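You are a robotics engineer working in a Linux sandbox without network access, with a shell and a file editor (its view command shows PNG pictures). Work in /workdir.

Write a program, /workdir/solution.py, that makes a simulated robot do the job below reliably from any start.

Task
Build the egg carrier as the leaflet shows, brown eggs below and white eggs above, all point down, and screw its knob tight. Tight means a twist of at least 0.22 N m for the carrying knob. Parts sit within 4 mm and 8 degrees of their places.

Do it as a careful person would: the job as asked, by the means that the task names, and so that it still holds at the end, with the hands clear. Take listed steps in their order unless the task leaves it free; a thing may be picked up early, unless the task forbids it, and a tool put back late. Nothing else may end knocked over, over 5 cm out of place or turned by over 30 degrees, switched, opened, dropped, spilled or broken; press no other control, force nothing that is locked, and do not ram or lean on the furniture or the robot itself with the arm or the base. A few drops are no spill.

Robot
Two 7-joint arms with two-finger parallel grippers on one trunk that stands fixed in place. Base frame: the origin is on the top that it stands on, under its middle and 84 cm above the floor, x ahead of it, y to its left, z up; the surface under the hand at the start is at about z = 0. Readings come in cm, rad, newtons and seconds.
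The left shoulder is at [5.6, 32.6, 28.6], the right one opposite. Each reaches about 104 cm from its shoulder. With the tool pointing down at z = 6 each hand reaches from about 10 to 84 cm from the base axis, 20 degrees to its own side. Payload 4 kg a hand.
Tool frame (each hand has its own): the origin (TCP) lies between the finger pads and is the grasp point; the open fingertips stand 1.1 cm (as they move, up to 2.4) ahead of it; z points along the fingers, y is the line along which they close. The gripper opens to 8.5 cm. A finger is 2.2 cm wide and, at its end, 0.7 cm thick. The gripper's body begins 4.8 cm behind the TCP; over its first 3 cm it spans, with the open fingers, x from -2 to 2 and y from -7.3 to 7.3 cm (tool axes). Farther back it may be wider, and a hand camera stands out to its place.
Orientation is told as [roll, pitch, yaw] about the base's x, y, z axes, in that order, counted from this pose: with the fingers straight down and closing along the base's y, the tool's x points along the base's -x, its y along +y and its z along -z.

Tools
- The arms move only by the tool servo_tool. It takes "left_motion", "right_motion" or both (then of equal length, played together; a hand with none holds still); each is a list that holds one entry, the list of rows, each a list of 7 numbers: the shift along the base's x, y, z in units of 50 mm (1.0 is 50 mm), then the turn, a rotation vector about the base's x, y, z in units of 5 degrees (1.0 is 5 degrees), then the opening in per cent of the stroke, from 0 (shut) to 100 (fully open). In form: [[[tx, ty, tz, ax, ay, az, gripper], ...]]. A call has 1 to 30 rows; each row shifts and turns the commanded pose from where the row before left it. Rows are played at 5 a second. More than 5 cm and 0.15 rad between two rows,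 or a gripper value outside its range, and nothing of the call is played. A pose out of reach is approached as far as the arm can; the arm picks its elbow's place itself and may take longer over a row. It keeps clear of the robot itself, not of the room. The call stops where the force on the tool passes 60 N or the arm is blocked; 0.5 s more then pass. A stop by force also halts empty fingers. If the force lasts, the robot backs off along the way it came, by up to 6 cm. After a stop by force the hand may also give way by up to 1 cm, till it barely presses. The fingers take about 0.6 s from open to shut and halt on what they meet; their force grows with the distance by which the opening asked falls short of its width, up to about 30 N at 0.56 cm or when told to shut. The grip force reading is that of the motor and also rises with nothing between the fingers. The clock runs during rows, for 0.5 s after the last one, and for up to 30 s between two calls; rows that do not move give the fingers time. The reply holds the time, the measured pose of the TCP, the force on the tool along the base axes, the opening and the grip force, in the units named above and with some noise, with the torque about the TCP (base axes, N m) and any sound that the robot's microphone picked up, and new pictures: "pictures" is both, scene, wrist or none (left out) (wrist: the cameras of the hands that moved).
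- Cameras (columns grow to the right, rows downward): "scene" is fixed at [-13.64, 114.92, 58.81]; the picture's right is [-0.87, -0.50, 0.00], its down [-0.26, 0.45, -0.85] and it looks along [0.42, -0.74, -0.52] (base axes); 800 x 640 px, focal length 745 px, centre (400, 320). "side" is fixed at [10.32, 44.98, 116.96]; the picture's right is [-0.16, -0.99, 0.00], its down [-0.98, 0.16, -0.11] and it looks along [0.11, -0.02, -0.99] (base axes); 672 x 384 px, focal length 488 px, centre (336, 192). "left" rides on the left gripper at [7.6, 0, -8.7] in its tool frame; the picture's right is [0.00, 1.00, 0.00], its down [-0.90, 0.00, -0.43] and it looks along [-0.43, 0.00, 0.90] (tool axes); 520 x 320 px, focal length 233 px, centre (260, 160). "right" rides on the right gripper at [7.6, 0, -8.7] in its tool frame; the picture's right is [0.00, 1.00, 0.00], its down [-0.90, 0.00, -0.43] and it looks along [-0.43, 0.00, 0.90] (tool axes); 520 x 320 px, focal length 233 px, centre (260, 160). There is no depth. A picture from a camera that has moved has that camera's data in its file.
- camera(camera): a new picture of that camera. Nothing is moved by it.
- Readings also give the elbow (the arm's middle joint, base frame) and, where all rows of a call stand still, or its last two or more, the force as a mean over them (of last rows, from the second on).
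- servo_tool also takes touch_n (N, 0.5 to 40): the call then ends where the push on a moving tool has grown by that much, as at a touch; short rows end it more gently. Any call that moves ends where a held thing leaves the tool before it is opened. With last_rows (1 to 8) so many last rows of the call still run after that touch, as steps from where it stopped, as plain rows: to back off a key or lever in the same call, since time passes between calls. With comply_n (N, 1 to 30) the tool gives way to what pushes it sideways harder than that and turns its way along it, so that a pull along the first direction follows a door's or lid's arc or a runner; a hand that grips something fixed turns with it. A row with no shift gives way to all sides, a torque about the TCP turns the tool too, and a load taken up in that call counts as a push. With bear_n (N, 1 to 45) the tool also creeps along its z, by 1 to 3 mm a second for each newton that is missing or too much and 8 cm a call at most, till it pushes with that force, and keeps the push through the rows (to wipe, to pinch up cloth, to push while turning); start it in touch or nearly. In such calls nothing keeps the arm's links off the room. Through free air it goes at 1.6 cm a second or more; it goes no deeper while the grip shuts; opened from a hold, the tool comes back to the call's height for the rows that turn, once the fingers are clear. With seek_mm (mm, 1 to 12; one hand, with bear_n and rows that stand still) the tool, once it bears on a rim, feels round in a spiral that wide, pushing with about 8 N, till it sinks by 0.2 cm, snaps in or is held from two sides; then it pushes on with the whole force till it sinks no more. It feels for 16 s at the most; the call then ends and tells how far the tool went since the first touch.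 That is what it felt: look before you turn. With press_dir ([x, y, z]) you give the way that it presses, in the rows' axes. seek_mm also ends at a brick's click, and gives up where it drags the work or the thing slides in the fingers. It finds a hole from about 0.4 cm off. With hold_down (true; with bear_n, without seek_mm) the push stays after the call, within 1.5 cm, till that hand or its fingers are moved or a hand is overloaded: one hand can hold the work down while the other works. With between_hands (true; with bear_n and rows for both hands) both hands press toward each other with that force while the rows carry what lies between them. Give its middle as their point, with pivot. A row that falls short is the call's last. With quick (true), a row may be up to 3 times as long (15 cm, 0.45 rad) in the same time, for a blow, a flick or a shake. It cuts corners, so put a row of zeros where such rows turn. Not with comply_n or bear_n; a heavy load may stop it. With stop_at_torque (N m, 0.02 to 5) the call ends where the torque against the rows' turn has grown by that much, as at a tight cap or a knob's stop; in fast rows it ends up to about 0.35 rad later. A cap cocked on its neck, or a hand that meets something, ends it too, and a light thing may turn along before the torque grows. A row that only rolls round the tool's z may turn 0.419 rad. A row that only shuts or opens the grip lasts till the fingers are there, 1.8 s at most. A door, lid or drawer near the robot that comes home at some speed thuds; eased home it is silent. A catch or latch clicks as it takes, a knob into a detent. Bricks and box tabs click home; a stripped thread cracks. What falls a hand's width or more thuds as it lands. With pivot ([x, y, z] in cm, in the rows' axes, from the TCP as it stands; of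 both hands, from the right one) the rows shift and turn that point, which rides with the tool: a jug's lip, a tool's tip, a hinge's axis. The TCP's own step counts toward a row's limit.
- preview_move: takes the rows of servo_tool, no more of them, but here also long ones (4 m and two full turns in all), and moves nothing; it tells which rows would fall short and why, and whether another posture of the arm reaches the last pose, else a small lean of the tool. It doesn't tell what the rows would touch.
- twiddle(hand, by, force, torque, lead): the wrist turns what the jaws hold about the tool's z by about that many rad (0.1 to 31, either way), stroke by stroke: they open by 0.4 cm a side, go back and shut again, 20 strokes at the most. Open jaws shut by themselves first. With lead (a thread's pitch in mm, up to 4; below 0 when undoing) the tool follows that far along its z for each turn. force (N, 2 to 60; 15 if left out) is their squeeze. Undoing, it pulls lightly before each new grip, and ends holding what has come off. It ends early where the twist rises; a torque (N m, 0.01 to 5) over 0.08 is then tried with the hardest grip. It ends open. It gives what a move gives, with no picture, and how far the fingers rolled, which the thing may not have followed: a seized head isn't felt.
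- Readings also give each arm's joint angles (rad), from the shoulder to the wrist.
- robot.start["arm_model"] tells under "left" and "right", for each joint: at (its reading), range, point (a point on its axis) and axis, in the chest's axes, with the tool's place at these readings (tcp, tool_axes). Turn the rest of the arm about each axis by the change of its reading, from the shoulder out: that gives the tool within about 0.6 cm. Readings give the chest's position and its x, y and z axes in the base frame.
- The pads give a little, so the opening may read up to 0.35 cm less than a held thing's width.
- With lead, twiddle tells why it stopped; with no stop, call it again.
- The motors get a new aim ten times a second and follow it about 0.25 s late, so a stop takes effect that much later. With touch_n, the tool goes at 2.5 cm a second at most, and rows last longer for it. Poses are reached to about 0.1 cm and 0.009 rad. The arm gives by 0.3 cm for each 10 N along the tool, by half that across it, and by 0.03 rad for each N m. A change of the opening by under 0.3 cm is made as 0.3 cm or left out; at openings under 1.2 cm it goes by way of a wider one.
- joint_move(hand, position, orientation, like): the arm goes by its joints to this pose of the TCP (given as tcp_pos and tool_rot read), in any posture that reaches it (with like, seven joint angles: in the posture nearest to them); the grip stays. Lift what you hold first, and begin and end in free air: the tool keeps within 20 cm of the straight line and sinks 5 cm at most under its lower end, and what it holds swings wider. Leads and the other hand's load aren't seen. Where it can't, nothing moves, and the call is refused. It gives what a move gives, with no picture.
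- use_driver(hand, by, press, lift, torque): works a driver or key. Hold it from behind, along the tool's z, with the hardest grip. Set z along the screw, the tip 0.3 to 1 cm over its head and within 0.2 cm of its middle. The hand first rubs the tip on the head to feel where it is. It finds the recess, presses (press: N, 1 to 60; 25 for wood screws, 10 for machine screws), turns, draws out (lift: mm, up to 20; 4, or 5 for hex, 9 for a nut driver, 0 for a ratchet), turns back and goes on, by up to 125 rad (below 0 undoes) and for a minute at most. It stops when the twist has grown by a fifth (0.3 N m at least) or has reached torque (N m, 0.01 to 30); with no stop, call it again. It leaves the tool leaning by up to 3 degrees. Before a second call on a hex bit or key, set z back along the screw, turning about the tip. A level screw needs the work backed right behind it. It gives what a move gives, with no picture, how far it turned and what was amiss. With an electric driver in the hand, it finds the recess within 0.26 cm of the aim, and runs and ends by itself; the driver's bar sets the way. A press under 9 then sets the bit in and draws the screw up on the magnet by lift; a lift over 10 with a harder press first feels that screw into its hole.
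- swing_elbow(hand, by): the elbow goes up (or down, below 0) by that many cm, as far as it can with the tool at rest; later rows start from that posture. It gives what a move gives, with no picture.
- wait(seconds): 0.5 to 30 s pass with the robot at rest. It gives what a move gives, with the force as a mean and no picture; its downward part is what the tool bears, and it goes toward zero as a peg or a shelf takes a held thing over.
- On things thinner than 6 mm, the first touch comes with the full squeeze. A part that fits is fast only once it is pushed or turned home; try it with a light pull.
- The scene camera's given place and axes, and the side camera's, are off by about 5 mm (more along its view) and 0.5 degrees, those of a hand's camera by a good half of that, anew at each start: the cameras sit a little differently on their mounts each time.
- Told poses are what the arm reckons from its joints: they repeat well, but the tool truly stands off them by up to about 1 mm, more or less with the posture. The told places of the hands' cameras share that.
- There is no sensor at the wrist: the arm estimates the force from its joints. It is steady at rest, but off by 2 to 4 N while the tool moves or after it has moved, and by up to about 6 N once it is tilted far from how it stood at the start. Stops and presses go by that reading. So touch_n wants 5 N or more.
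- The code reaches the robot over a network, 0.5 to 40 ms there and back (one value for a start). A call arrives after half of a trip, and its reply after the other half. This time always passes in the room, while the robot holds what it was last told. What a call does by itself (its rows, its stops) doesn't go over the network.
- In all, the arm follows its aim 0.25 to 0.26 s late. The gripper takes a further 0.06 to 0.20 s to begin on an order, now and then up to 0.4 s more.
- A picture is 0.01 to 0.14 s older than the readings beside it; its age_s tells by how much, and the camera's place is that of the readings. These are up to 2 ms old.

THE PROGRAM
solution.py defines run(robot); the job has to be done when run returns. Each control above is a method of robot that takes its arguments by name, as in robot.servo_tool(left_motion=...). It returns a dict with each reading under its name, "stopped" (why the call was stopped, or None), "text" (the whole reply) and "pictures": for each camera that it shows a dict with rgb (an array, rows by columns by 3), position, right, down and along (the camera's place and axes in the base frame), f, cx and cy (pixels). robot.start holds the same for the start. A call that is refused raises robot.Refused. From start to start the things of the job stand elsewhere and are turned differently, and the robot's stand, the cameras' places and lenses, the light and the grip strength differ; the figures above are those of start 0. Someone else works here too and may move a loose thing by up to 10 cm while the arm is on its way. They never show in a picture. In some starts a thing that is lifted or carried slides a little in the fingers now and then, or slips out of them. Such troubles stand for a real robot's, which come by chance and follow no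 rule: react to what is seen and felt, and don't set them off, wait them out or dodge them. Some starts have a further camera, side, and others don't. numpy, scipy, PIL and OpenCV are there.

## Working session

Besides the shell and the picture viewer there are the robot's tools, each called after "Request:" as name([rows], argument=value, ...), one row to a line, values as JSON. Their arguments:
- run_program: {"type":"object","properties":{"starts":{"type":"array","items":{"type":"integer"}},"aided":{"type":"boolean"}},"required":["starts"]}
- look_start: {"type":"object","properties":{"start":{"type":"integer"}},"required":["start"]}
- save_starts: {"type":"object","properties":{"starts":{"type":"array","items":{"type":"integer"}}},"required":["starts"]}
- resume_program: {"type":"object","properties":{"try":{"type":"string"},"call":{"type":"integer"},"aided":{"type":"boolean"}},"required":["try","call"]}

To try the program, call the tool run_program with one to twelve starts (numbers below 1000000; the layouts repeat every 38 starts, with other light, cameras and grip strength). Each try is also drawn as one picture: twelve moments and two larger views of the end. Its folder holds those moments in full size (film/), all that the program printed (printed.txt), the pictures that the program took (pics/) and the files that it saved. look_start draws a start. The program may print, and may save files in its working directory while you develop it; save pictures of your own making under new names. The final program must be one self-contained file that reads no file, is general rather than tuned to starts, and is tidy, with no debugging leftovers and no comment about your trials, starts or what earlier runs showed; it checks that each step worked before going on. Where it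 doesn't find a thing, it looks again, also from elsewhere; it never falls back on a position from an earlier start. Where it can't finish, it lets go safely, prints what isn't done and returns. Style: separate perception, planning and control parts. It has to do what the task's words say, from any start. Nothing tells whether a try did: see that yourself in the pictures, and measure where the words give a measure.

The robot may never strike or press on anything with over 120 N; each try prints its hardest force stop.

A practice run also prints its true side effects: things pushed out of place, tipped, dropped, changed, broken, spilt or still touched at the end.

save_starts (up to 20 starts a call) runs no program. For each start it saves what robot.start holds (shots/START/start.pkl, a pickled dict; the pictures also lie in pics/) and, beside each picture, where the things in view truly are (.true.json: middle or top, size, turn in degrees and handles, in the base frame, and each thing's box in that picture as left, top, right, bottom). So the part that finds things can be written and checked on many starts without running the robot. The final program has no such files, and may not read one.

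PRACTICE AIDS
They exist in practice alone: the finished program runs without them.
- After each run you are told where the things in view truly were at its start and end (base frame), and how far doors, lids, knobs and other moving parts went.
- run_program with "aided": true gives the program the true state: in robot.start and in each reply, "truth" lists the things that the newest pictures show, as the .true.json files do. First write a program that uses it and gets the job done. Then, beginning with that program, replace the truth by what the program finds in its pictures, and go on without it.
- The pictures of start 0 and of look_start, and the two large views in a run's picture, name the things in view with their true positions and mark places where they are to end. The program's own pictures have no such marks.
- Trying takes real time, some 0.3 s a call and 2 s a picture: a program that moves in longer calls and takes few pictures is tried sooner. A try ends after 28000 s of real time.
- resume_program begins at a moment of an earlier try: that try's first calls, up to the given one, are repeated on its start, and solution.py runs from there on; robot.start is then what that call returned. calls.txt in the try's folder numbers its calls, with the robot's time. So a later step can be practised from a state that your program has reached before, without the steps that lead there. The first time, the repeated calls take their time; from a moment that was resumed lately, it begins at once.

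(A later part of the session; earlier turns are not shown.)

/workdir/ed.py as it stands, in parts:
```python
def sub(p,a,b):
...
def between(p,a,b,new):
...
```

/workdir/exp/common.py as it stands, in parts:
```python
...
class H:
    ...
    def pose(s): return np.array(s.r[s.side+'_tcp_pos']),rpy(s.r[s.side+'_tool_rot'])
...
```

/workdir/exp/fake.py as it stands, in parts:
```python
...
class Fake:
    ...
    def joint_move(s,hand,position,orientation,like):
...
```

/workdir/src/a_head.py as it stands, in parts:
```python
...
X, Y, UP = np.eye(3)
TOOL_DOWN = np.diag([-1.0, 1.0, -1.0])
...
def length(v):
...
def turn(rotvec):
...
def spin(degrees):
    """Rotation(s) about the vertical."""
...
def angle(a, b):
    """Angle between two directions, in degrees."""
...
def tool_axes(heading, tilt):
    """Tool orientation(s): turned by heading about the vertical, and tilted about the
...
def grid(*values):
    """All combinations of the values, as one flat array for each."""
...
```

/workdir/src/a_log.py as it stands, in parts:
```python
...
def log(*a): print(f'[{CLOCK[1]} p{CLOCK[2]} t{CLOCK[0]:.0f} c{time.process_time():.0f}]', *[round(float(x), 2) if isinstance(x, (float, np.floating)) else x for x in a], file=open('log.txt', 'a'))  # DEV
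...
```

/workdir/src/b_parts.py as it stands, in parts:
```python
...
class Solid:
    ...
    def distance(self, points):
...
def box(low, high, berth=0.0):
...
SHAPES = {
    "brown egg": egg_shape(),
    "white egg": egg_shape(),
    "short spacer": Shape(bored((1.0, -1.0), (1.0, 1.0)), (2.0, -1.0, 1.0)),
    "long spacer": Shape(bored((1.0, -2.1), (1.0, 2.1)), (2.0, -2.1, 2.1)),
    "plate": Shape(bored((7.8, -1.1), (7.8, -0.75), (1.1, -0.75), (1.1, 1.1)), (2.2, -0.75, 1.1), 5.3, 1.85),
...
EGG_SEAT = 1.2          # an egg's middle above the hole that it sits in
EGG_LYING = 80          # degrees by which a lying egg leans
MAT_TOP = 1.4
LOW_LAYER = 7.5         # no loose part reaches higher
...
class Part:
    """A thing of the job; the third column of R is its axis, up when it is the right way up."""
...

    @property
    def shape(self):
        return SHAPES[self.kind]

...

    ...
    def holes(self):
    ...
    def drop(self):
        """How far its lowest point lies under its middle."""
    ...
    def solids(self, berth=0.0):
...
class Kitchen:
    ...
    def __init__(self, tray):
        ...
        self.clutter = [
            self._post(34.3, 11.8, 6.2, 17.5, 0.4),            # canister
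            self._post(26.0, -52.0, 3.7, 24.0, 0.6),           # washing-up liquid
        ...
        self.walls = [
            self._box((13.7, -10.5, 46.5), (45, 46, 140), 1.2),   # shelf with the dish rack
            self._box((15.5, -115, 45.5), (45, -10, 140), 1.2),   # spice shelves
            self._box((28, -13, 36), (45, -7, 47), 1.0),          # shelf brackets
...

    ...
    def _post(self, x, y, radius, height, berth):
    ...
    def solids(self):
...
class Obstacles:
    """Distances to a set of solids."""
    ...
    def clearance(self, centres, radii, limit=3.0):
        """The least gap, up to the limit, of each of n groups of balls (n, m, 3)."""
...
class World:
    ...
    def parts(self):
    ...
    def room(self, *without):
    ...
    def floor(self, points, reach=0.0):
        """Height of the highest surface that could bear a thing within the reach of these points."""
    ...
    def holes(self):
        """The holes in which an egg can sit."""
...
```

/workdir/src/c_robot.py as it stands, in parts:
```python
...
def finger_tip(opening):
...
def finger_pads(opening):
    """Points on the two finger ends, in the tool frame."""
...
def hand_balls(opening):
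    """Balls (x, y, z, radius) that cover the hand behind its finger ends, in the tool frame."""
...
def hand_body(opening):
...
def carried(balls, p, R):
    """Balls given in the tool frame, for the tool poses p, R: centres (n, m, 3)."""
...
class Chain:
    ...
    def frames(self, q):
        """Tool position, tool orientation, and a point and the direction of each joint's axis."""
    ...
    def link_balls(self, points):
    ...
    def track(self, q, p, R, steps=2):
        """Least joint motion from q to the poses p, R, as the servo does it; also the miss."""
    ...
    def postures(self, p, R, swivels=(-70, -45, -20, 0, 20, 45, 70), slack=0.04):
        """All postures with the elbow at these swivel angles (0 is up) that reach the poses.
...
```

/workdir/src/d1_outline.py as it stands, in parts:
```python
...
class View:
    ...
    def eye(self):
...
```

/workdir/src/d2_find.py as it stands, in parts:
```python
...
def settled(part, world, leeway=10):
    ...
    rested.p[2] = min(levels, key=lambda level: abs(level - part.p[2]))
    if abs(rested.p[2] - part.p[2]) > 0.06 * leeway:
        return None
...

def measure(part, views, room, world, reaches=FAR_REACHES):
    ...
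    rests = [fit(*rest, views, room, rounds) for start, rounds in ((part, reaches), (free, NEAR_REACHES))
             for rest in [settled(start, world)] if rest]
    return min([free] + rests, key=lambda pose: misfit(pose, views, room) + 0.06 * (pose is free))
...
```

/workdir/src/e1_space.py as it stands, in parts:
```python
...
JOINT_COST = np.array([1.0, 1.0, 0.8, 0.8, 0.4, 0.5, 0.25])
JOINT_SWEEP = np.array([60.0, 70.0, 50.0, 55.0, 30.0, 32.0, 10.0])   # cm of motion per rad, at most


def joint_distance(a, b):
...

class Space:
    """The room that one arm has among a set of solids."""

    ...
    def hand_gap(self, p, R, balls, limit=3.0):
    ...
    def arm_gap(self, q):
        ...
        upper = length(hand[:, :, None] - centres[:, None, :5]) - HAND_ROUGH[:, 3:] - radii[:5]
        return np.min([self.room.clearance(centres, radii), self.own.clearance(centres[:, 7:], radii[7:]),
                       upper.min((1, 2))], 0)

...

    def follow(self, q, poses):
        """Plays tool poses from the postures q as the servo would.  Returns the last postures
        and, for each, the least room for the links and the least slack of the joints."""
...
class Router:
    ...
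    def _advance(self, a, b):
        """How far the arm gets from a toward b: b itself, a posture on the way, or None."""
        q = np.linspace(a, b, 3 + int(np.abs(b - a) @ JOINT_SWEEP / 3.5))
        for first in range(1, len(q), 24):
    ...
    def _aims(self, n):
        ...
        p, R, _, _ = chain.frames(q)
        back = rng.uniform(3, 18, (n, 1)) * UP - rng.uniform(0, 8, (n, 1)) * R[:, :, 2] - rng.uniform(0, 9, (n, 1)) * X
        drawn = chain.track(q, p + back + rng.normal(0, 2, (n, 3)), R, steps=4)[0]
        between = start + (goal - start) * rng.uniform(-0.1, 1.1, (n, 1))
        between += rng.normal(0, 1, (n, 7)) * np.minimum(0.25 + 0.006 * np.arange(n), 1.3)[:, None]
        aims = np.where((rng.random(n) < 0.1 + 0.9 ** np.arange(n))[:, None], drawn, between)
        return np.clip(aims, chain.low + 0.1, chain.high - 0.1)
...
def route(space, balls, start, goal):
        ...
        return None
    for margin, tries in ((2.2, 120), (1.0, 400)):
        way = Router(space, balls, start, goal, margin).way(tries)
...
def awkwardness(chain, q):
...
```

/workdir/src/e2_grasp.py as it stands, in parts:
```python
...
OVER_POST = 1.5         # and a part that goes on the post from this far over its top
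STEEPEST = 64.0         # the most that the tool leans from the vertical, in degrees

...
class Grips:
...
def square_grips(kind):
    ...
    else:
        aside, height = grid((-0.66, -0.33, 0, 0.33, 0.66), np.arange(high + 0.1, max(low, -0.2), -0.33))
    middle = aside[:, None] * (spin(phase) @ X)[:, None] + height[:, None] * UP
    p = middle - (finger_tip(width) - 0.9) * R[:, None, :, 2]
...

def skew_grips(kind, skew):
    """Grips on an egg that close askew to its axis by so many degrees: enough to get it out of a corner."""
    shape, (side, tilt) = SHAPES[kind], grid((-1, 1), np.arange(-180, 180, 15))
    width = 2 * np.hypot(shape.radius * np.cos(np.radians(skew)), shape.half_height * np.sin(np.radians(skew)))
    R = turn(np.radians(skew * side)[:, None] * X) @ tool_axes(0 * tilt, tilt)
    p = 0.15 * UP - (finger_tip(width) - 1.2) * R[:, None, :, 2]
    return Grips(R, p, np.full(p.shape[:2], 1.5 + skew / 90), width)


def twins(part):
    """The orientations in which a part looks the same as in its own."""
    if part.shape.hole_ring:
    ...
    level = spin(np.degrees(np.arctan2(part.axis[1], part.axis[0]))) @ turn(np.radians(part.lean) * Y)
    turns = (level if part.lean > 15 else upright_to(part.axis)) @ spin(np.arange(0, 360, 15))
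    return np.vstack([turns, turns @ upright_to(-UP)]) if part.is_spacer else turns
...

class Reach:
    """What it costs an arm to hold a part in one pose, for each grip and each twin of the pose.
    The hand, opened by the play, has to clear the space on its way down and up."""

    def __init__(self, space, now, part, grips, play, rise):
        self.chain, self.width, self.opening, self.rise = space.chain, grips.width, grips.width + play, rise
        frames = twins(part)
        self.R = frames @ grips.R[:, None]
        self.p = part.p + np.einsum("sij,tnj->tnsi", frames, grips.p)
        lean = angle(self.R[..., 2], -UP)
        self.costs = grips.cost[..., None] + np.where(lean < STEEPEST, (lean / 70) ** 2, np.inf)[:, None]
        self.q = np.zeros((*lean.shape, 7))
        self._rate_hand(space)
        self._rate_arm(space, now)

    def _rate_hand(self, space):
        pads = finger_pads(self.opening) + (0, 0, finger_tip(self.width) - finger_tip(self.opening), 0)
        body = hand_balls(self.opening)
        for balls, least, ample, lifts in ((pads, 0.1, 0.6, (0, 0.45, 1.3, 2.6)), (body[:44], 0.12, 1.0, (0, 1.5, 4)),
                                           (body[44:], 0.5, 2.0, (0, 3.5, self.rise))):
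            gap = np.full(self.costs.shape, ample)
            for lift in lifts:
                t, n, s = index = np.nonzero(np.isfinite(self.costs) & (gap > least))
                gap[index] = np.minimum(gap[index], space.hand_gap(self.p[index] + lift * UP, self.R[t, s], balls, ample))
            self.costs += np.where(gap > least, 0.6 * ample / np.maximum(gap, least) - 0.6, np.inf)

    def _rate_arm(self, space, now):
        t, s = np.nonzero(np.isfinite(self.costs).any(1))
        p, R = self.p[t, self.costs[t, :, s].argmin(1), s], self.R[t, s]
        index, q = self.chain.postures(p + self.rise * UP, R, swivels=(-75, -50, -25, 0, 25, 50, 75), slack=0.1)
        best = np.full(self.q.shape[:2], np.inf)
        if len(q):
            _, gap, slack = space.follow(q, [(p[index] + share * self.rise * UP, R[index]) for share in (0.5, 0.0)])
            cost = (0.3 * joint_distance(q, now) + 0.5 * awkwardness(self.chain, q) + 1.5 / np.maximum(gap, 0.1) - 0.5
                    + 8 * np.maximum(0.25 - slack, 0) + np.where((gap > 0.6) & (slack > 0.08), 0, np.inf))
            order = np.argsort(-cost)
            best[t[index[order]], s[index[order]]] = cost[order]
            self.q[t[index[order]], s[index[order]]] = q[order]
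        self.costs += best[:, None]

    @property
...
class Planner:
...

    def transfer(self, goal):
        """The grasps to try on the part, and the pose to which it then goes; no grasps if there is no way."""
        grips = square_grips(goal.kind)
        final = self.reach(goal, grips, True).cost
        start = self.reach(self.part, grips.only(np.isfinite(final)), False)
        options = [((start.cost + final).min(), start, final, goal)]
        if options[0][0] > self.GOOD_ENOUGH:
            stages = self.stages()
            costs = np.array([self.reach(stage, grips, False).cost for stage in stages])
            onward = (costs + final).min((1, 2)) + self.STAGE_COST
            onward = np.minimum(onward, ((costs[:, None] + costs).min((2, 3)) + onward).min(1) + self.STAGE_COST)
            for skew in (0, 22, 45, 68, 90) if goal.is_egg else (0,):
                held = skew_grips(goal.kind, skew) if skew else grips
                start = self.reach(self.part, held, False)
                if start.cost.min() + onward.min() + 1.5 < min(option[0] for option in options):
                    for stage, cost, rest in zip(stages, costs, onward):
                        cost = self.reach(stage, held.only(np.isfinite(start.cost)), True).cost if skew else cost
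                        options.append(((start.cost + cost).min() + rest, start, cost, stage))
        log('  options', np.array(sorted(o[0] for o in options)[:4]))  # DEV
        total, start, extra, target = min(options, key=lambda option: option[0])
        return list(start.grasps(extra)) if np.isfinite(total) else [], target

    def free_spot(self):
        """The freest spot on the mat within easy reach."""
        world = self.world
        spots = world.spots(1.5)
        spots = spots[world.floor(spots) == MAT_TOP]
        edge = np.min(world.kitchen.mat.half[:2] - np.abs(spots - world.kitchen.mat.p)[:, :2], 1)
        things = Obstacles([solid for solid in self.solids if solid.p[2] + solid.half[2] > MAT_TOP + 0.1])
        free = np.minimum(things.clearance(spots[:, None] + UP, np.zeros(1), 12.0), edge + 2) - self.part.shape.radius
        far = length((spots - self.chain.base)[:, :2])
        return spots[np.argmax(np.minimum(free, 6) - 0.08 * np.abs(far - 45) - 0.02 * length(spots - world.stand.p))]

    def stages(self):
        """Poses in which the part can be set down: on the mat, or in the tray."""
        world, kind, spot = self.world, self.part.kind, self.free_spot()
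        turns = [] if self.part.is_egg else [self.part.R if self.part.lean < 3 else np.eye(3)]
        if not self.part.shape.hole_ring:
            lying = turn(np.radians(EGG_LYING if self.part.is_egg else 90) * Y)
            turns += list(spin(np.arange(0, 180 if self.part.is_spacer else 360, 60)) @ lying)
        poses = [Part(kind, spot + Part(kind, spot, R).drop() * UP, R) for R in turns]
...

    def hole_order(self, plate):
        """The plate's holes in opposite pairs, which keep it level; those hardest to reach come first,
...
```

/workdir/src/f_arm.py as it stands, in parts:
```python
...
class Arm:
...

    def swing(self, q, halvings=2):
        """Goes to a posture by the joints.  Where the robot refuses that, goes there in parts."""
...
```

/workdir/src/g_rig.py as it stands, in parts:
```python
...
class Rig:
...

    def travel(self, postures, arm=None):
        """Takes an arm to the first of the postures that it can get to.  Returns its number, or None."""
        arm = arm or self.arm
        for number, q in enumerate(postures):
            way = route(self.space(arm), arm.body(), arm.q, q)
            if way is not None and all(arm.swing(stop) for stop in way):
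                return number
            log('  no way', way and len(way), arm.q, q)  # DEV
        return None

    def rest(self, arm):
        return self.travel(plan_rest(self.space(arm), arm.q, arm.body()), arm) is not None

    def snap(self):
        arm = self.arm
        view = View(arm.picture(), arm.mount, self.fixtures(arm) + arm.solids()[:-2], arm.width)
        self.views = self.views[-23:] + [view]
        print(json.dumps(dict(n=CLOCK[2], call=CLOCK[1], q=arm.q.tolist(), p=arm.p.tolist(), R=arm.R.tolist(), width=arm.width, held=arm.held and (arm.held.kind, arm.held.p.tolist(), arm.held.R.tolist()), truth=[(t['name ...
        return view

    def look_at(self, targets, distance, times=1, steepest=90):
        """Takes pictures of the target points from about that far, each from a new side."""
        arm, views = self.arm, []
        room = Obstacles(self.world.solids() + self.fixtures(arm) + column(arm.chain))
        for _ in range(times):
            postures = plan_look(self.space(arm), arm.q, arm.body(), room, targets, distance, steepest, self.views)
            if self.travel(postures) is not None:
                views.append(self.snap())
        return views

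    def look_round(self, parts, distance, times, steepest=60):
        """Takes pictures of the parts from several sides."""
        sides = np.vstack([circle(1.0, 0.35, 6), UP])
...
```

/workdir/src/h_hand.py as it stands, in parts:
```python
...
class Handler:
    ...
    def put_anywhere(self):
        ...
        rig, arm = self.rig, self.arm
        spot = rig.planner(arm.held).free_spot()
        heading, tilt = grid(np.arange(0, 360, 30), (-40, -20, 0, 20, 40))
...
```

```bash
cd /workdir; python - <<'E'
import json,numpy as np
np.set_printoptions(precision=1,suppress=True)
for s in map(json.loads,open('runs/016_start10/snaps.txt')):
    if s['n']<15: print(s['n'],s['call'],np.array(s['p']),[t[1:3] for t in s['truth'] if t[0]=='brown egg' and t[1][1]<25],[t[1] for t in s['truth'] if 'short' in t[0]])
E
sed -n '1,38p' runs/016_start10/calls.txt | tr '\n' ';'; echo; head -8 runs/016_start10/log.txt | cut -c1-250; cat runs/016_start10/printed.txt | tail -5
```

```text
1 6 [29.2 60.1 31.7] [[[28.3, 18.5, 4.2], 0]] [[15.9, 16.7, 1.0]]
2 10 [26.2 13.7 31.3] [[[28.3, 18.5, 4.2], 0]] [[15.9, 16.7, 1.0]]
3 12 [25.4 -3.  33.5] [[[28.3, 18.5, 4.2], 0]] [[15.9, 16.7, 1.0]]
4 14 [ 24.8 -16.3  33.4] [[[28.3, 18.5, 4.2], 0]] [[15.9, 16.7, 1.0]]
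5 16 [18.6 -9.3 31.1] [[[28.3, 18.5, 4.2], 0]] [[15.9, 16.7, 1.0]]
6 18 [27.6  5.4 33.6] [[[28.3, 18.5, 4.2], 0]] [[15.9, 16.7, 1.0]]
7 20 [26.2 22.4 33.6] [[[28.3, 18.5, 4.2], 0]] [[15.9, 16.7, 1.0]]
8 24 [29.3 51.8 25.8] [[[28.3, 18.5, 4.2], 0]] [[15.9, 16.7, 1.0]]
9 26 [26.9 39.  19. ] [[[28.3, 18.5, 4.2], 0]] [[15.9, 16.7, 1.0]]
10 28 [21.4 28.3 26. ] [[[28.3, 18.5, 4.2], 0]] [[15.9, 16.7, 1.0]]
11 31 [13.3 15.2 15.1] [[[28.3, 18.5, 4.2], 0]] [[15.9, 16.7, 1.0]]
12 35 [24.  11.9 11.8] [[[33.7, 21.7, 3.5], 77]] [[15.9, 16.7, 1.0]]
13 37 [20.6  8.4 11.8] [[[33.7, 21.7, 3.5], 77]] [[15.9, 16.7, 1.0]]
14 39 [19.9 18.9 12.2] [[[33.7, 21.7, 3.5], 77]] [[15.9, 16.7, 1.0]]
1 2.8 s joint_move;2 5.6 s joint_move;3 8.0 s joint_move;4 13.0 s joint_move;5 14.5 s joint_move;6 14.5 s camera;7 17.0 s joint_move;8 19.9 s joint_move;9 22.8 s joint_move;10 22.8 s camera;11 25.0 s joint_move;12 25.0 s camera;13 27.0 s joint_move;14 27.0 s camera;15 34.7 s joint_move;16 34.7 s camera;17 48.5 s joint_move;18 48.5 s camera;19 51.3 s joint_move;20 51.3 s camera;21 56.1 s joint_move;22 65.1 s joint_move;23 66.9 s joint_move;24 66.9 s camera;25 70.0 s joint_move;26 70.0 s camera;27 73.0 s joint_move;28 73.0 s camera;29 100.0 s joint_move;30 102.2 s joint_move;31 102.2 s camera;32 106.1 s joint_move;33 111.2 s joint_move;34 112.1 s joint_move;35 112.1 s camera;36 113.7 s joint_move;37 113.7 s camera;38 119.7 s joint_move;
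[0 p0 t0 c1] tray [(0.24, array([34.14, 49.61,  2.4 ])), (0.5, array([33.1 , 50.93,  2.42])), (0.38, array([32.94, 50.91,  2.4 ]))]
[24 p8 t67 c6] fixtures [32.78 51.1   2.42] 0.44 (array([26.71, 31.43,  2.  ]), np.float64(0.7981226823156207))
[28 p10 t73 c32] doubt short spacer [15.86 16.63  1.  ] lean 90.0 (err [-0.04 -0.07 -0.  ] true 90) 0.53
[37 p13 t114 c36] mount [ 0.05 -0.21  0.05  0.02 -0.34  0.16] missing []
[37 p13 t114 c36]     tray [33.03 50.78  2.44] lean 0.4 0.5
[37 p13 t114 c36]     stand [26.95 31.46  2.02] lean 0.2 0.79
[37 p13 t114 c36]     plate [38.42 -3.61  2.44] lean 0.1 yaw 30.0 (err [-0.08 -0.11 -0.06] true 0 yaw 30.0) 0.83
[37 p13 t114 c36]     plate [ 26.71 -24.32   2.5 ] lean 0.3 yaw 28.5 (err [-0.09 -0.12  0.  ] true 0 yaw 28.0) 0.74
Not finished: a short spacer couldn't be put in its place.  Still to be put in: short spacer, plate, brown egg, brown egg, brown egg, brown egg, brown egg, brown egg, long spacer, plate, white egg, white egg, white egg, white egg, white egg, white egg, long spacer, lid, knob.
```

```bash
cd /workdir; cat > t16.py <<'E'
from st import *
run='016_start10'
w,ch,q,fx,m=state(run,37)
a,b=(np.array(snapinfo(run,n)['q']) for n in (11,12));print(a,b)
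o=w.kitchen.origin
sp=Space(ch,w.solids()+fx+[box(o + (-35, -70, -5), o + (45, 33, LOW_LAYER))])
egg=[p for p in w.loose if p.is_egg and p.p[1]<25];print(egg[0].p)
way=route(sp,hand_body(8.5),a,b);hb=hand_body(8.5)
for x,y in zip([a]+way,way):
    L=np.linspace(x,y,40);P,R,_,_=ch.frames(L);H=carried(hb,P,R)
    print(y,P[-1],'T',2.9*np.abs(y-x).max()+.65,'low',(H[...,2]-hb[:,3]).min(),'egg',Obstacles(egg[0].solids()).clearance(H,hb[:,3],20.).min())
E
python t16.py; python - <<'E'
import sys;sys.path.insert(0,'/workdir')
import os;os.chdir('/workdir')
from st import *
from PIL import Image
Image.fromarray(np.hstack([cv2.resize(loadpic(picfile('016_start10',n))['rgb'],None,fx=1.3,fy=1.3) for n in (11,12)])).save('view/a.png')
E
```

```text
[-0.54 -0.93 -1.19  2.41 -0.69  1.11  2.4 ] [-1.9  -1.03 -2.12  1.68 -0.56  1.71  0.55]
[28.24 18.42  4.22]
[-1.02 -0.4  -1.97  2.32 -0.26  0.14  1.59] [29.38  0.07 18.19] T 3.484988481032891 low 12.572134608086355 egg 7.7611817642912415
[-1.81 -1.   -2.07  1.7  -0.54  1.67  0.62] [23.88 11.83 12.57] T 5.0833357472746625 low 9.985840090129596 egg 4.091671521285906
[-1.9  -1.03 -2.12  1.68 -0.56  1.71  0.55] [24.05 11.95 11.86] T 0.9213986489539607 low 10.278110120078745 egg 3.8083752183559474
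```

```bash
cd /workdir; grep -n -B12 -m1 "539 p139" runs/016_start29/log.txt | cut -c1-220; grep -A9 "539 p139 t1170 c129" runs/016_start29/log.txt | cut -c1-200; cat > t16.py <<'E'
from st import *
run='016_start29'
w,ch,q,fx,m=state(run,539)
a=np.array([-1.26,1.25,-1.41,1.45,0.84,1.12,1.38]);b=np.array([1.13,0.66,-0.59,1.99,1.24,1.15,-2.52])
o=w.kitchen.origin
S=w.solids()+fx+[box(o + (-35, -70, -5), o + (45, 33, LOW_LAYER))]
sp=Space(ch,S);hb=hand_body(4.3)
P,R,pts,_=ch.frames(a);print(P,R[0,:,2],pts[0]);c,r=ch.link_balls(pts);H=carried(hb,P,R)
for s in S:
    d1,d2=(s.distance(c[0])-r).min()-s.berth,(s.distance(H[0])-hb[:,3]).min()-s.berth
    if min(d1,d2)<3: print(s.form,s.p,np.array(s.half),d1.round(1),d2.round(1))
t0=time.time();print(route(sp,hb,a,b),time.time()-t0)
E
python t16.py
```

```text
284-[513 p132 t1113 c113]   gripped 4.29 tool lean 15.3 q [-0.81  0.56 -0.11  2.14 -0.45  0.27  1.15]
285-[517 p133 t1120 c113]   in hand white egg [26.78 36.73 19.54] lean 2.5 (err [-0.12  0.03 -0.06] true 0) slid [0.07 0.06 0.  ] [-1.98 -1.56 -0.08] presence 0.85 misfit 0.14
286-[517 p133 t1120 c114]   on post plate [26.91 31.54 12.  ] lean 0.4 yaw 29.5 (err [-0.09  0.04 -0.1 ] true 0 yaw 30.0) misfits [0.24 0.85 0.86]
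287-[517 p133 t1120 c114]   hover tool lean 16.99 q [-0.63  0.   -0.07  2.25 -0.26  1.05  2.27]
288-[522 p134 t1128 c114]   built white egg [26.89 36.89 12.56] lean 2.9 (err [-0.11 -0.01  0.06] true 2) off [-0.04  0.09  0.05] presence 0.94 1
289-[522 p134 t1128 c114] == PLACE white egg [26.83 26.2  12.51]
290-[529 p137 t1146 c114]   examined white egg [56.92 54.24  2.28] lean 114.1 (err [-0.18 -0.06 -0.02] true 114) was [56.86 54.29  2.33] 115.75 presence 0.82 misfit 0.24
291-[529 p137 t1146 c118]   options [20.48 25.59   inf   inf]
292-[529 p137 t1146 c118]   take white egg [56.92 54.24  2.28] lean 114.1 (err [-0.18 -0.06 -0.02] true 114) 1 to white egg [27.38 -6.46  3.52] lean 80.0
293-[534 p138 t1161 c119]   locate white egg [56.98 54.23  2.34] lean 115.7 (err [-0.12 -0.07  0.04] true 114) moved [ 0.06 -0.01  0.06] presence 0.84
294-[537 p139 t1167 c119]   locate white egg [56.97 54.26  2.37] lean 115.9 (err [-0.13 -0.04  0.07] true 114) moved [-0.01  0.04  0.03] presence 0.69
295-[538 p139 t1168 c119]   gripped 4.23 tool lean 28.83 q [-1.25  1.37 -1.31  1.5   0.94  1.    1.39]
296:[539 p139 t1170 c120]   no way None [-1.26  1.25 -1.41  1.45  0.84  1.12  1.38] [-0.38  1.46 -1.31  2.16  0.9   0.27  0.94]
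[539 p139 t1170 c129]   no way None [-1.26  1.25 -1.41  1.45  0.84  1.12  1.38] [ 1.13  0.66 -0.59  1.99  1.24  1.15 -2.52]
[539 p139 t1170 c131]   no way None [-1.26  1.25 -1.41  1.45  0.84  1.12  1.38] [ 0.39  0.57 -0.66  1.91  0.03  0.62  1.13]
[540 p139 t1187 c131]     arm [56.69 54.38  3.58] [ 0.02 -0.01  1.09] F [1.6, -3.3, 2.4] T [ 0.61  0.56 -0.16] w 4.23 | stopped in row 24 (left hand): the force on the tool changed by as much as was a
[541 p139 t1188 c131]     arm [56.72 54.41  3.49] [0.05 0.02 1.  ] F [2.2, -3.7, 1.3] T [ 0.69  0.61 -0.15] w 4.23 | stopped in row 5 (left hand): the force on the tool changed by as much as was asked
[543 p139 t1191 c131]   LOST [56.63 54.4  12.18]
[554 p142 t1215 c133] found 13.0 ['white egg [56.65 54.29  2.35] lean 112.3 (err [-0.15 -0.11  0.05] true 110)'] missing []
[554 p142 t1215 c133] == PLACE white egg [26.83 26.2  12.51]
[563 p145 t1241 c134]   examined white egg [56.65 54.27  2.26] lean 110.6 (err [-0.15 -0.13 -0.04] true 110) was [56.65 54.29  2.35] 112.28 presence 0.88 misfit 0.18
[563 p145 t1241 c137]   options [inf inf inf inf]
[563 p145 t1241 c137]   take white egg [56.65 54.27  2.26] lean 110.6 (err [-0.15 -0.13 -0.04] true 110) 0 to goal
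[[56.92 54.4  12.39]] [ 0.29 -0.39 -0.88] [[ 6.   33.   15.75]
 [ 5.48 33.16 28.58]
 [10.99 52.37 35.21]
 [17.13 71.16 42.44]
 [37.66 67.95 40.69]
 [48.07 66.43 39.5 ]
 [52.86 59.91 24.83]]
box [56.23 49.29 93.25] [15.65 28.25 46.75] 0.1 5.1
box [ 59.13 133.79  28.  ] [ 12.75  57.75 112.  ] 2.4 5.1
box [31.88 13.04  1.25] [40.   51.5   6.25] 19.4 1.8
None 1.6399352550506592
```

```bash
cd /workdir; cp -r src src_bak2; cat ed.py; cat > p1.py <<'E'
from ed import *
sub('src/b_parts.py','self._post(34.3, 11.8, 6.2, 17.5, 0.4),            # canister','self._post(34.3, 11.8, 5.95, 17.5, 0.15),          # canister')
sub('src/b_parts.py','(45, 46, 140), 1.2)','(45, 46, 140), 1.6)')
sub('src/b_parts.py','(45, -10, 140), 1.2)','(45, -10, 140), 1.6)')

# ---- routes
between('src/e1_space.py','    def follow(self, q, poses):','        """Plays tool poses','''    def gaps_along(self, a, b, balls):
        return self.gap(joint_line(a, b), balls)

    def follow(self, q, poses):
''')
sub('src/e1_space.py','''class Space:
''','''def joint_line(a, b):
    """Postures on the straight way from one to another, a few cm apart."""
    return np.linspace(a, b, 3 + int(np.abs(b - a) @ JOINT_SWEEP / 3.5 + np.abs(b - a).sum() / 0.3))


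class Space:
''')
sub('src/e1_space.py','q = np.linspace(a, b, 3 + int(np.abs(b - a) @ JOINT_SWEEP / 3.5))','q = joint_line(a, b)')
between('src/e1_space.py','        back = rng.uniform(3, 18','        between = start','''        back = rng.uniform((-26, -12, -4), (3, 12, 18), (n, 3)) * rng.uniform(0.25, 1, (n, 1))
        drawn = chain.track(q + rng.normal(0, 0.15, (n, 7)), p + back, turn(rng.normal(0, 0.12, (n, 3))) @ R, steps=4)[0]
''')
sub('src/e1_space.py','(rng.random(n) < 0.1 + 0.9 ** np.arange(n))','(rng.random(n) < 0.3 + 0.9 ** np.arange(n))')
sub('src/e1_space.py','((2.2, 120), (1.0, 400))','((2.2, 120), (0.8, 400), (0.3, 600))')
sub('src/e1_space.py','''        return np.min([self.room.clearance(centres, radii), self.own.clearance(centres[:, 7:], radii[7:]),
                       upper.min((1, 2))], 0)''','''        return np.min([self.room.clearance(centres, radii), self.own.clearance(centres[:, 7:], radii[7:]),
                       upper.min((1, 2)), (MOST_LEAN - angle(R[:, :, 2], -UP)) / 3], 0)''')
sub('src/e1_space.py','''# cm of motion per rad, at most
''','''# cm of motion per rad, at most
MOST_LEAN = 88.0        # on its ways the tool never points upward
''')

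between('src/f_arm.py','    def swing(self, q, halvings=2):',None,'''    def swing(self, q):
        """Goes to a posture by the joints.  Tells whether the tool got to its pose."""
        (p,), (R,), _, _ = self.chain.frames(q)
        reply = self.robot.joint_move(hand=self.side, position=p.tolist(), like=q.tolist(),
                                      orientation=Rotation.from_matrix(R @ TOOL_DOWN).as_euler("xyz").tolist())
        return self._note(reply, (p, R))
''')
between('src/g_rig.py','    def travel(self, postures, arm=None):','    def rest(self, arm):','''    def travel(self, postures, arm=None):
        """Takes an arm to the first of the postures that it can get to.  Returns its number, or None."""
        arm = arm or self.arm
        space = self.space(arm)
        for number, q in enumerate(postures):
            for _ in range(4):
                before, way = arm.q, route(space, arm.body(), arm.q, q)
                if way is not None and all(self._swing(arm, space, stop) for stop in way):
                    return number
                log('  no way', way and len(way), arm.q, q)  # DEV
                if arm.stopped or joint_distance(arm.q, before) < 0.02:
                    break
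        return None

    def _swing(self, arm, space, q, halvings=2):
        """One straight joint motion, if it is still free from where the elbow has settled.  Where
        the robot refuses it, it is made in parts, and at last by the tool's poses."""
        gaps = space.gaps_along(arm.q, q, arm.body())
        if gaps.min() < min(gaps[0], gaps[-1], 0.4) - 0.3:
            log('    way closed', gaps.min(), gaps[0], gaps[-1])  # DEV
            return False
        try:
            return arm.swing(q)
        except self.robot.Refused:
            log('    refused', halvings, arm.q, q)  # DEV
            if halvings:
                return all(self._swing(arm, space, stop, halvings - 1) for stop in ((arm.q + q) / 2, q))
        poses = list(zip(*arm.chain.frames(np.linspace(arm.q, q, 2 * len(gaps))[1:])[:2]))
        _, gap, slack = space.follow(arm.q[None], [(p[None], R[None]) for p, R in poses])
        return gap[0] > 1.0 and slack[0] > 0.03 and arm.play(poses)

''')

# ---- grips and stages
sub('src/e2_grasp.py','STEEPEST = 64.0 ','STEEPEST = 70.0 ')
between('src/e2_grasp.py','        aside, height = grid((-0.66','    middle = aside','''        fine = kind == "short spacer"
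        aside, height = grid(np.linspace(-0.66, 0.66, 9 if fine else 5), np.arange(high + 0.1, max(low, -0.2), -0.165 if fine else -0.33))
''')
between('src/e2_grasp.py','def skew_grips(kind, skew):','def twins(part):','''@cache
def skew_grips(kind, skew):
    """Grips on an egg that close askew to its axis by so many degrees: enough to get it out of a corner."""
    shape, (side, tilt) = SHAPES[kind], grid((-1, 1), np.arange(-180, 180, 10))
    width = 2 * np.hypot(shape.radius * np.cos(np.radians(skew)), shape.half_height * np.sin(np.radians(skew)))
    R = turn(np.radians(skew * side)[:, None] * X) @ tool_axes(0 * tilt, tilt)
    p = 0.15 * UP - (finger_tip(width) - np.array([[1.2], [0.85]])) * R[:, None, :, 2]
    return Grips(R, p, np.tile([1.5, 2.0], (len(R), 1)) + skew / 90, width)


''')
sub('src/e2_grasp.py','def twins(part):','def twins(part, pitch):')
sub('src/e2_grasp.py','looks the same as in its own."""','looks the same as in its own, so many degrees apart if it is round."""')
sub('src/e2_grasp.py','spin(np.arange(0, 360, 15))','spin(np.arange(0, 360, pitch))')
between('src/e2_grasp.py','class Reach:','    @property\n    def cost','''class Reach:
    """What it costs an arm to hold a part in one pose, for each grip and each twin of the pose.  The
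    hand, opened by the play, has to clear the space on its way down and up.  A plan keeps a reserve
    of room, which the grip that the hand really has may use up."""

    def __init__(self, space, now, part, grips, play, rise):
        self.chain, self.width, self.rise = space.chain, grips.width, rise
        self.reserve = 1.0 if grips.cost.size > 1 else 0.0
        self.opening = grips.width + play
        frames = twins(part, 15 if self.reserve else 5)
        self.R = frames @ grips.R[:, None]
        self.p = part.p + np.einsum("sij,tnj->tnsi", frames, grips.p)
        lean = angle(self.R[..., 2], -UP)
        steepness = (lean / 70) ** 2 + np.maximum(lean - 55, 0) / 10
        self.costs = grips.cost[..., None] + np.where(lean < STEEPEST + 10 * (1 - self.reserve), steepness, np.inf)[:, None]
        self.q = np.zeros((*lean.shape, 7))
        self._rate_hand(space)
        self._rate_arm(space, now)

    def _rate_hand(self, space):
        pads = finger_pads(self.opening) + (0, 0, finger_tip(self.width) - finger_tip(self.opening), 0)
        body = hand_balls(self.opening)
        for balls, least, ample, lifts in ((pads, 0.1, 0.6, (0, 0.45, 1.3, 2.6)), (body[:44], 0.12, 1.0, (0, 1.5, 4)),
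                                           (body[44:], 0.45, 2.0, (0, 3.5, self.rise))):
            gap, least = np.full(self.costs.shape, ample), least - 0.25 * (1 - self.reserve)
            for lift in lifts:
                t, n, s = index = np.nonzero(np.isfinite(self.costs) & (gap > least))
                gap[index] = np.minimum(gap[index], space.hand_gap(self.p[index] + lift * UP, self.R[t, s], balls, ample))
            self.costs += np.where(gap > least, crowding(gap, ample), np.inf)

    def _rate_arm(self, space, now):
        t, s = np.nonzero(np.isfinite(self.costs).any(1))
        p, R = self.p[t, self.costs[t, :, s].argmin(1), s], self.R[t, s]
        index, q = self.chain.postures(p + self.rise * UP, R, swivels=(-95, -75, -50, -25, 0, 25, 50, 75, 95), slack=0.06)
        best = np.full(self.q.shape[:2], np.inf)
        if len(q):
            _, gap, slack = space.follow(q, [(p[index] + share * self.rise * UP, R[index]) for share in (0.5, 0.0)])
            possible = (gap > 0.1 + 0.4 * self.reserve) & (slack > 0.04 + 0.05 * self.reserve)
            cost = (0.3 * joint_distance(q, now) + 0.5 * awkwardness(self.chain, q) + crowding(gap, 3.0)
                    + 8 * np.maximum(0.25 - slack, 0) + np.where(possible, 0, np.inf))
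            order = np.argsort(-cost)
            best[t[index[order]], s[index[order]]] = cost[order]
            self.q[t[index[order]], s[index[order]]] = q[order]
        self.costs += best[:, None]

''')
sub('src/e2_grasp.py','class Reach:','''def crowding(gap, ample):
    """The cost of a gap that is less than ample."""
    share = gap / ample
    return 0.6 / np.maximum(share, 0.12) - 0.6 + 12 * np.maximum(0.12 - share, 0)


class Reach:''')
between('src/e2_grasp.py','    def transfer(self, goal):','    def hole_order','''    def transfer(self, goal):
        """The grasps to try on the part, and the pose to which it then goes; no grasps if there is no way."""
        grips = square_grips(goal.kind)
        final = self.reach(goal, grips, True).cost
        start = self.reach(self.part, grips.only(np.isfinite(final)), False)
        options = [((start.cost + final).min(), start, final, goal)]
        if options[0][0] > self.GOOD_ENOUGH and np.isfinite(final).any():
            stages = self.stages()
            costs = np.array([self.reach(stage, grips, False).cost for stage in stages])
            onward = (costs + final).min((1, 2)) + self.STAGE_COST
            onward = np.minimum(onward, ((costs[:, None] + costs).min((2, 3)) + onward).min(1) + self.STAGE_COST)
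            for skew in range(0, 91 if goal.is_egg else 1, 15):
                held = skew_grips(goal.kind, skew) if skew else grips
                start = self.reach(self.part, held, False)
                for stage, cost, rest in sorted(zip(stages, costs, onward), key=lambda stop: stop[2]):
                    if start.cost.min() + rest + 1.5 < min(option[0] for option in options) and not self._is_at(stage):
                        cost = self.reach(stage, held.only(np.isfinite(start.cost)), True).cost if skew else cost
                        options.append(((start.cost + cost).min() + rest, start, cost, stage))
        log('  options', np.array(sorted(o[0] for o in options)[:4]))  # DEV
        total, start, extra, target = min(options, key=lambda option: option[0])
        return list(start.grasps(extra)) if np.isfinite(total) else [], target

    def _is_at(self, pose):
        apart = angle(pose.axis, self.part.axis)
        return length(pose.p - self.part.p) < 3 and (apart < 25 or (pose.is_spacer and apart > 155))

    def free_spots(self):
        """A few free spots on the mat, well apart; the best is the freest that is within easy reach."""
        world = self.world
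        spots = world.spots(1.5)
        spots = spots[world.floor(spots) == MAT_TOP]
        edge = np.min(world.kitchen.mat.half[:2] - np.abs(spots - world.kitchen.mat.p)[:, :2], 1)
        things = Obstacles([solid for solid in self.solids if solid.p[2] + solid.half[2] > MAT_TOP + 0.1])
        free = np.minimum(things.clearance(spots[:, None] + UP, np.zeros(1), 16.0), edge + 1) - self.part.shape.radius
        far, under_shelf = length((spots - self.chain.base)[:, :2]), np.maximum((spots - world.kitchen.origin)[:, 0] - 5, 0)
        merit = np.minimum(free, 5) - 0.1 * np.abs(far - 42) - 0.15 * under_shelf - 0.02 * length(spots - world.stand.p)
        chosen = []
        for k in np.argsort(-merit):
            if len(chosen) < 3 and (not chosen or free[k] > 2.5) and all(length(spots[k] - spot) > 14 for spot in chosen):
                chosen.append(spots[k])
        return chosen

    def stages(self):
        """Poses in which the part can be set down: on the mat, or in the tray."""
        world, part, kind = self.world, self.part, self.part.kind
        turns = [] if part.is_egg else [part.R if part.lean < 3 else np.eye(3)]
        if part.is_egg or part.lean > 15 and not part.shape.hole_ring:
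            leans = [90] if not part.is_egg else [EGG_LYING] + [part.lean] * int(EGG_LYING + 10 < part.lean < 125)
            turns += [spin(heading) @ turn(np.radians(lean) * Y) for lean in leans
                      for heading in range(0, 180 if part.is_spacer else 360, 60)]
        poses = [Part(kind, spot + Part(kind, spot, R).drop() * UP, R) for spot in self.free_spots() for R in turns]
        if part.is_egg:
            seats = world.tray.holes() + EGG_SEAT * UP
            others = np.array([other.p for other in world.parts() if other is not part and other is not world.tray])
            apart = np.sort(length(seats[:, None] - others), 1)
            order = np.argsort(-np.minimum(apart[:, :3], 9).sum(1))
            poses += [Part(kind, seats[k]) for k in order if apart[k, 0] > 4.5][:4]
        return poses

''')
sub('src/d2_find.py','for rest in [settled(start, world)] if rest]','for rest in [settled(start, world, 18)] if rest]')
sub('src/d2_find.py','if abs(rested.p[2] - part.p[2]) > 0.06 * leeway:','if abs(rested.p[2] - part.p[2]) > min(0.06 * leeway, 0.6):')
sub('src/h_hand.py','rig.planner(arm.held).free_spot()','rig.planner(arm.held).free_spots()[0]')
E
python p1.py; ./mk.sh src/*.py; python t16.py; cat exp/fake.py | head -70
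```

```text
def sub(p,a,b):
    s=open(p).read();assert s.count(a)==1,(p,s.count(a),a);open(p,'w').write(s.replace(a,b))
def between(p,a,b,new):
    s=open(p).read();i=s.index(a);j=s.index(b,i) if b else len(s);open(p,'w').write(s[:i]+new+s[j:])
[[56.92 54.4  12.39]] [ 0.29 -0.39 -0.88] [[ 6.   33.   15.75]
 [ 5.48 33.16 28.58]
 [10.99 52.37 35.21]
 [17.13 71.16 42.44]
 [37.66 67.95 40.69]
 [48.07 66.43 39.5 ]
 [52.86 59.91 24.83]]
box [56.23 49.29 93.25] [15.65 28.25 46.75] -0.3 4.7
box [ 59.13 133.79  28.  ] [ 12.75  57.75 112.  ] 2.4 5.1
box [31.88 13.04  1.25] [40.   51.5   6.25] 19.4 1.8
[array([-1.34,  1.28, -1.43,  1.53,  0.86,  1.06,  1.38]), array([-1.56,  1.22, -1.38,  1.73,  0.84,  0.85,  1.25]), array([-1.6 ,  1.12, -1.65,  2.02,  1.03,  1.01,  1.  ]), array([-1.37,  1.  , -2.25,  2.21,  0.58,  1.44,  0.49]), array([-0.11,  0.66, -1.48,  2.03,  0.86,  1.38, -0.94]), array([ 1.13,  0.66, -0.59,  1.99,  1.24,  1.15, -2.52])] 2.7948105335235596
import sys,os; sys.path.insert(0,'/workdir'); os.chdir('/workdir')
from tools_truth import start
import importlib, numpy as np, time
from scipy.spatial.transform import Rotation
import solution as S
class Fake:
    class Refused(Exception): pass
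    def __init__(s,n):
        s.t=0;s.start=start(n);s.r=dict(s.start,text='',stopped=None);s.ch={k:S.Chain(s.start['arm_model'][k],np.array([0,0,28.6])) for k in ('left','right')}
    def put(s,side,q):
        p,R,_,_=s.ch[side].frames(q);s.r=dict(s.r);s.r[side+'_joint angles']=list(q);s.r[side+'_tcp_pos']=list(p[0]);s.r[side+'_tool_rot']=list(Rotation.from_matrix(R[0]@S.TOOL_DOWN).as_euler('xyz'));return s.r
    def joint_move(s,hand,position,orientation,like):
        s.t+=1+2.3*np.abs(np.array(like)-s.r[hand+'_joint angles']).max();return s.put(hand,np.array(like))
    def servo_tool(s,left_motion=None,right_motion=None,**k):
        for side,m in (('left',left_motion),('right',right_motion)):
            if m:
                q=np.array([s.r[side+'_joint angles']]);p,R,_,_=s.ch[side].frames(q)
                for r in np.array(m[0]):
                    p=p+r[:3]*5;R=S.turn(np.radians(r[3:6]*5))@R;q,miss=s.ch[side].track(q,p,R)
                s.put(side,q[0])
        return s.r
    def camera(s,camera):
        if camera=='scene': return dict(pictures=s.start['pictures'])
        p,R,_,_=s.ch[camera].frames(np.array(s.r[camera+'_joint angles']));A=R[0]@S.CAMERA_AXES
        return dict(pictures={camera:dict(s.start['pictures'][camera],position=p[0]+R[0]@S.CAMERA_AT,right=A[:,0],down=A[:,1],along=A[:,2])})
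    def wait(s,**k): return s.r
    def twiddle(s,**k): return s.r
for n in sys.argv[1:]:
    t=time.time();f=Fake(int(n));S.run(f);print('start',n,'cpu',round(time.time()-t,1),'sim',round(f.t))
```

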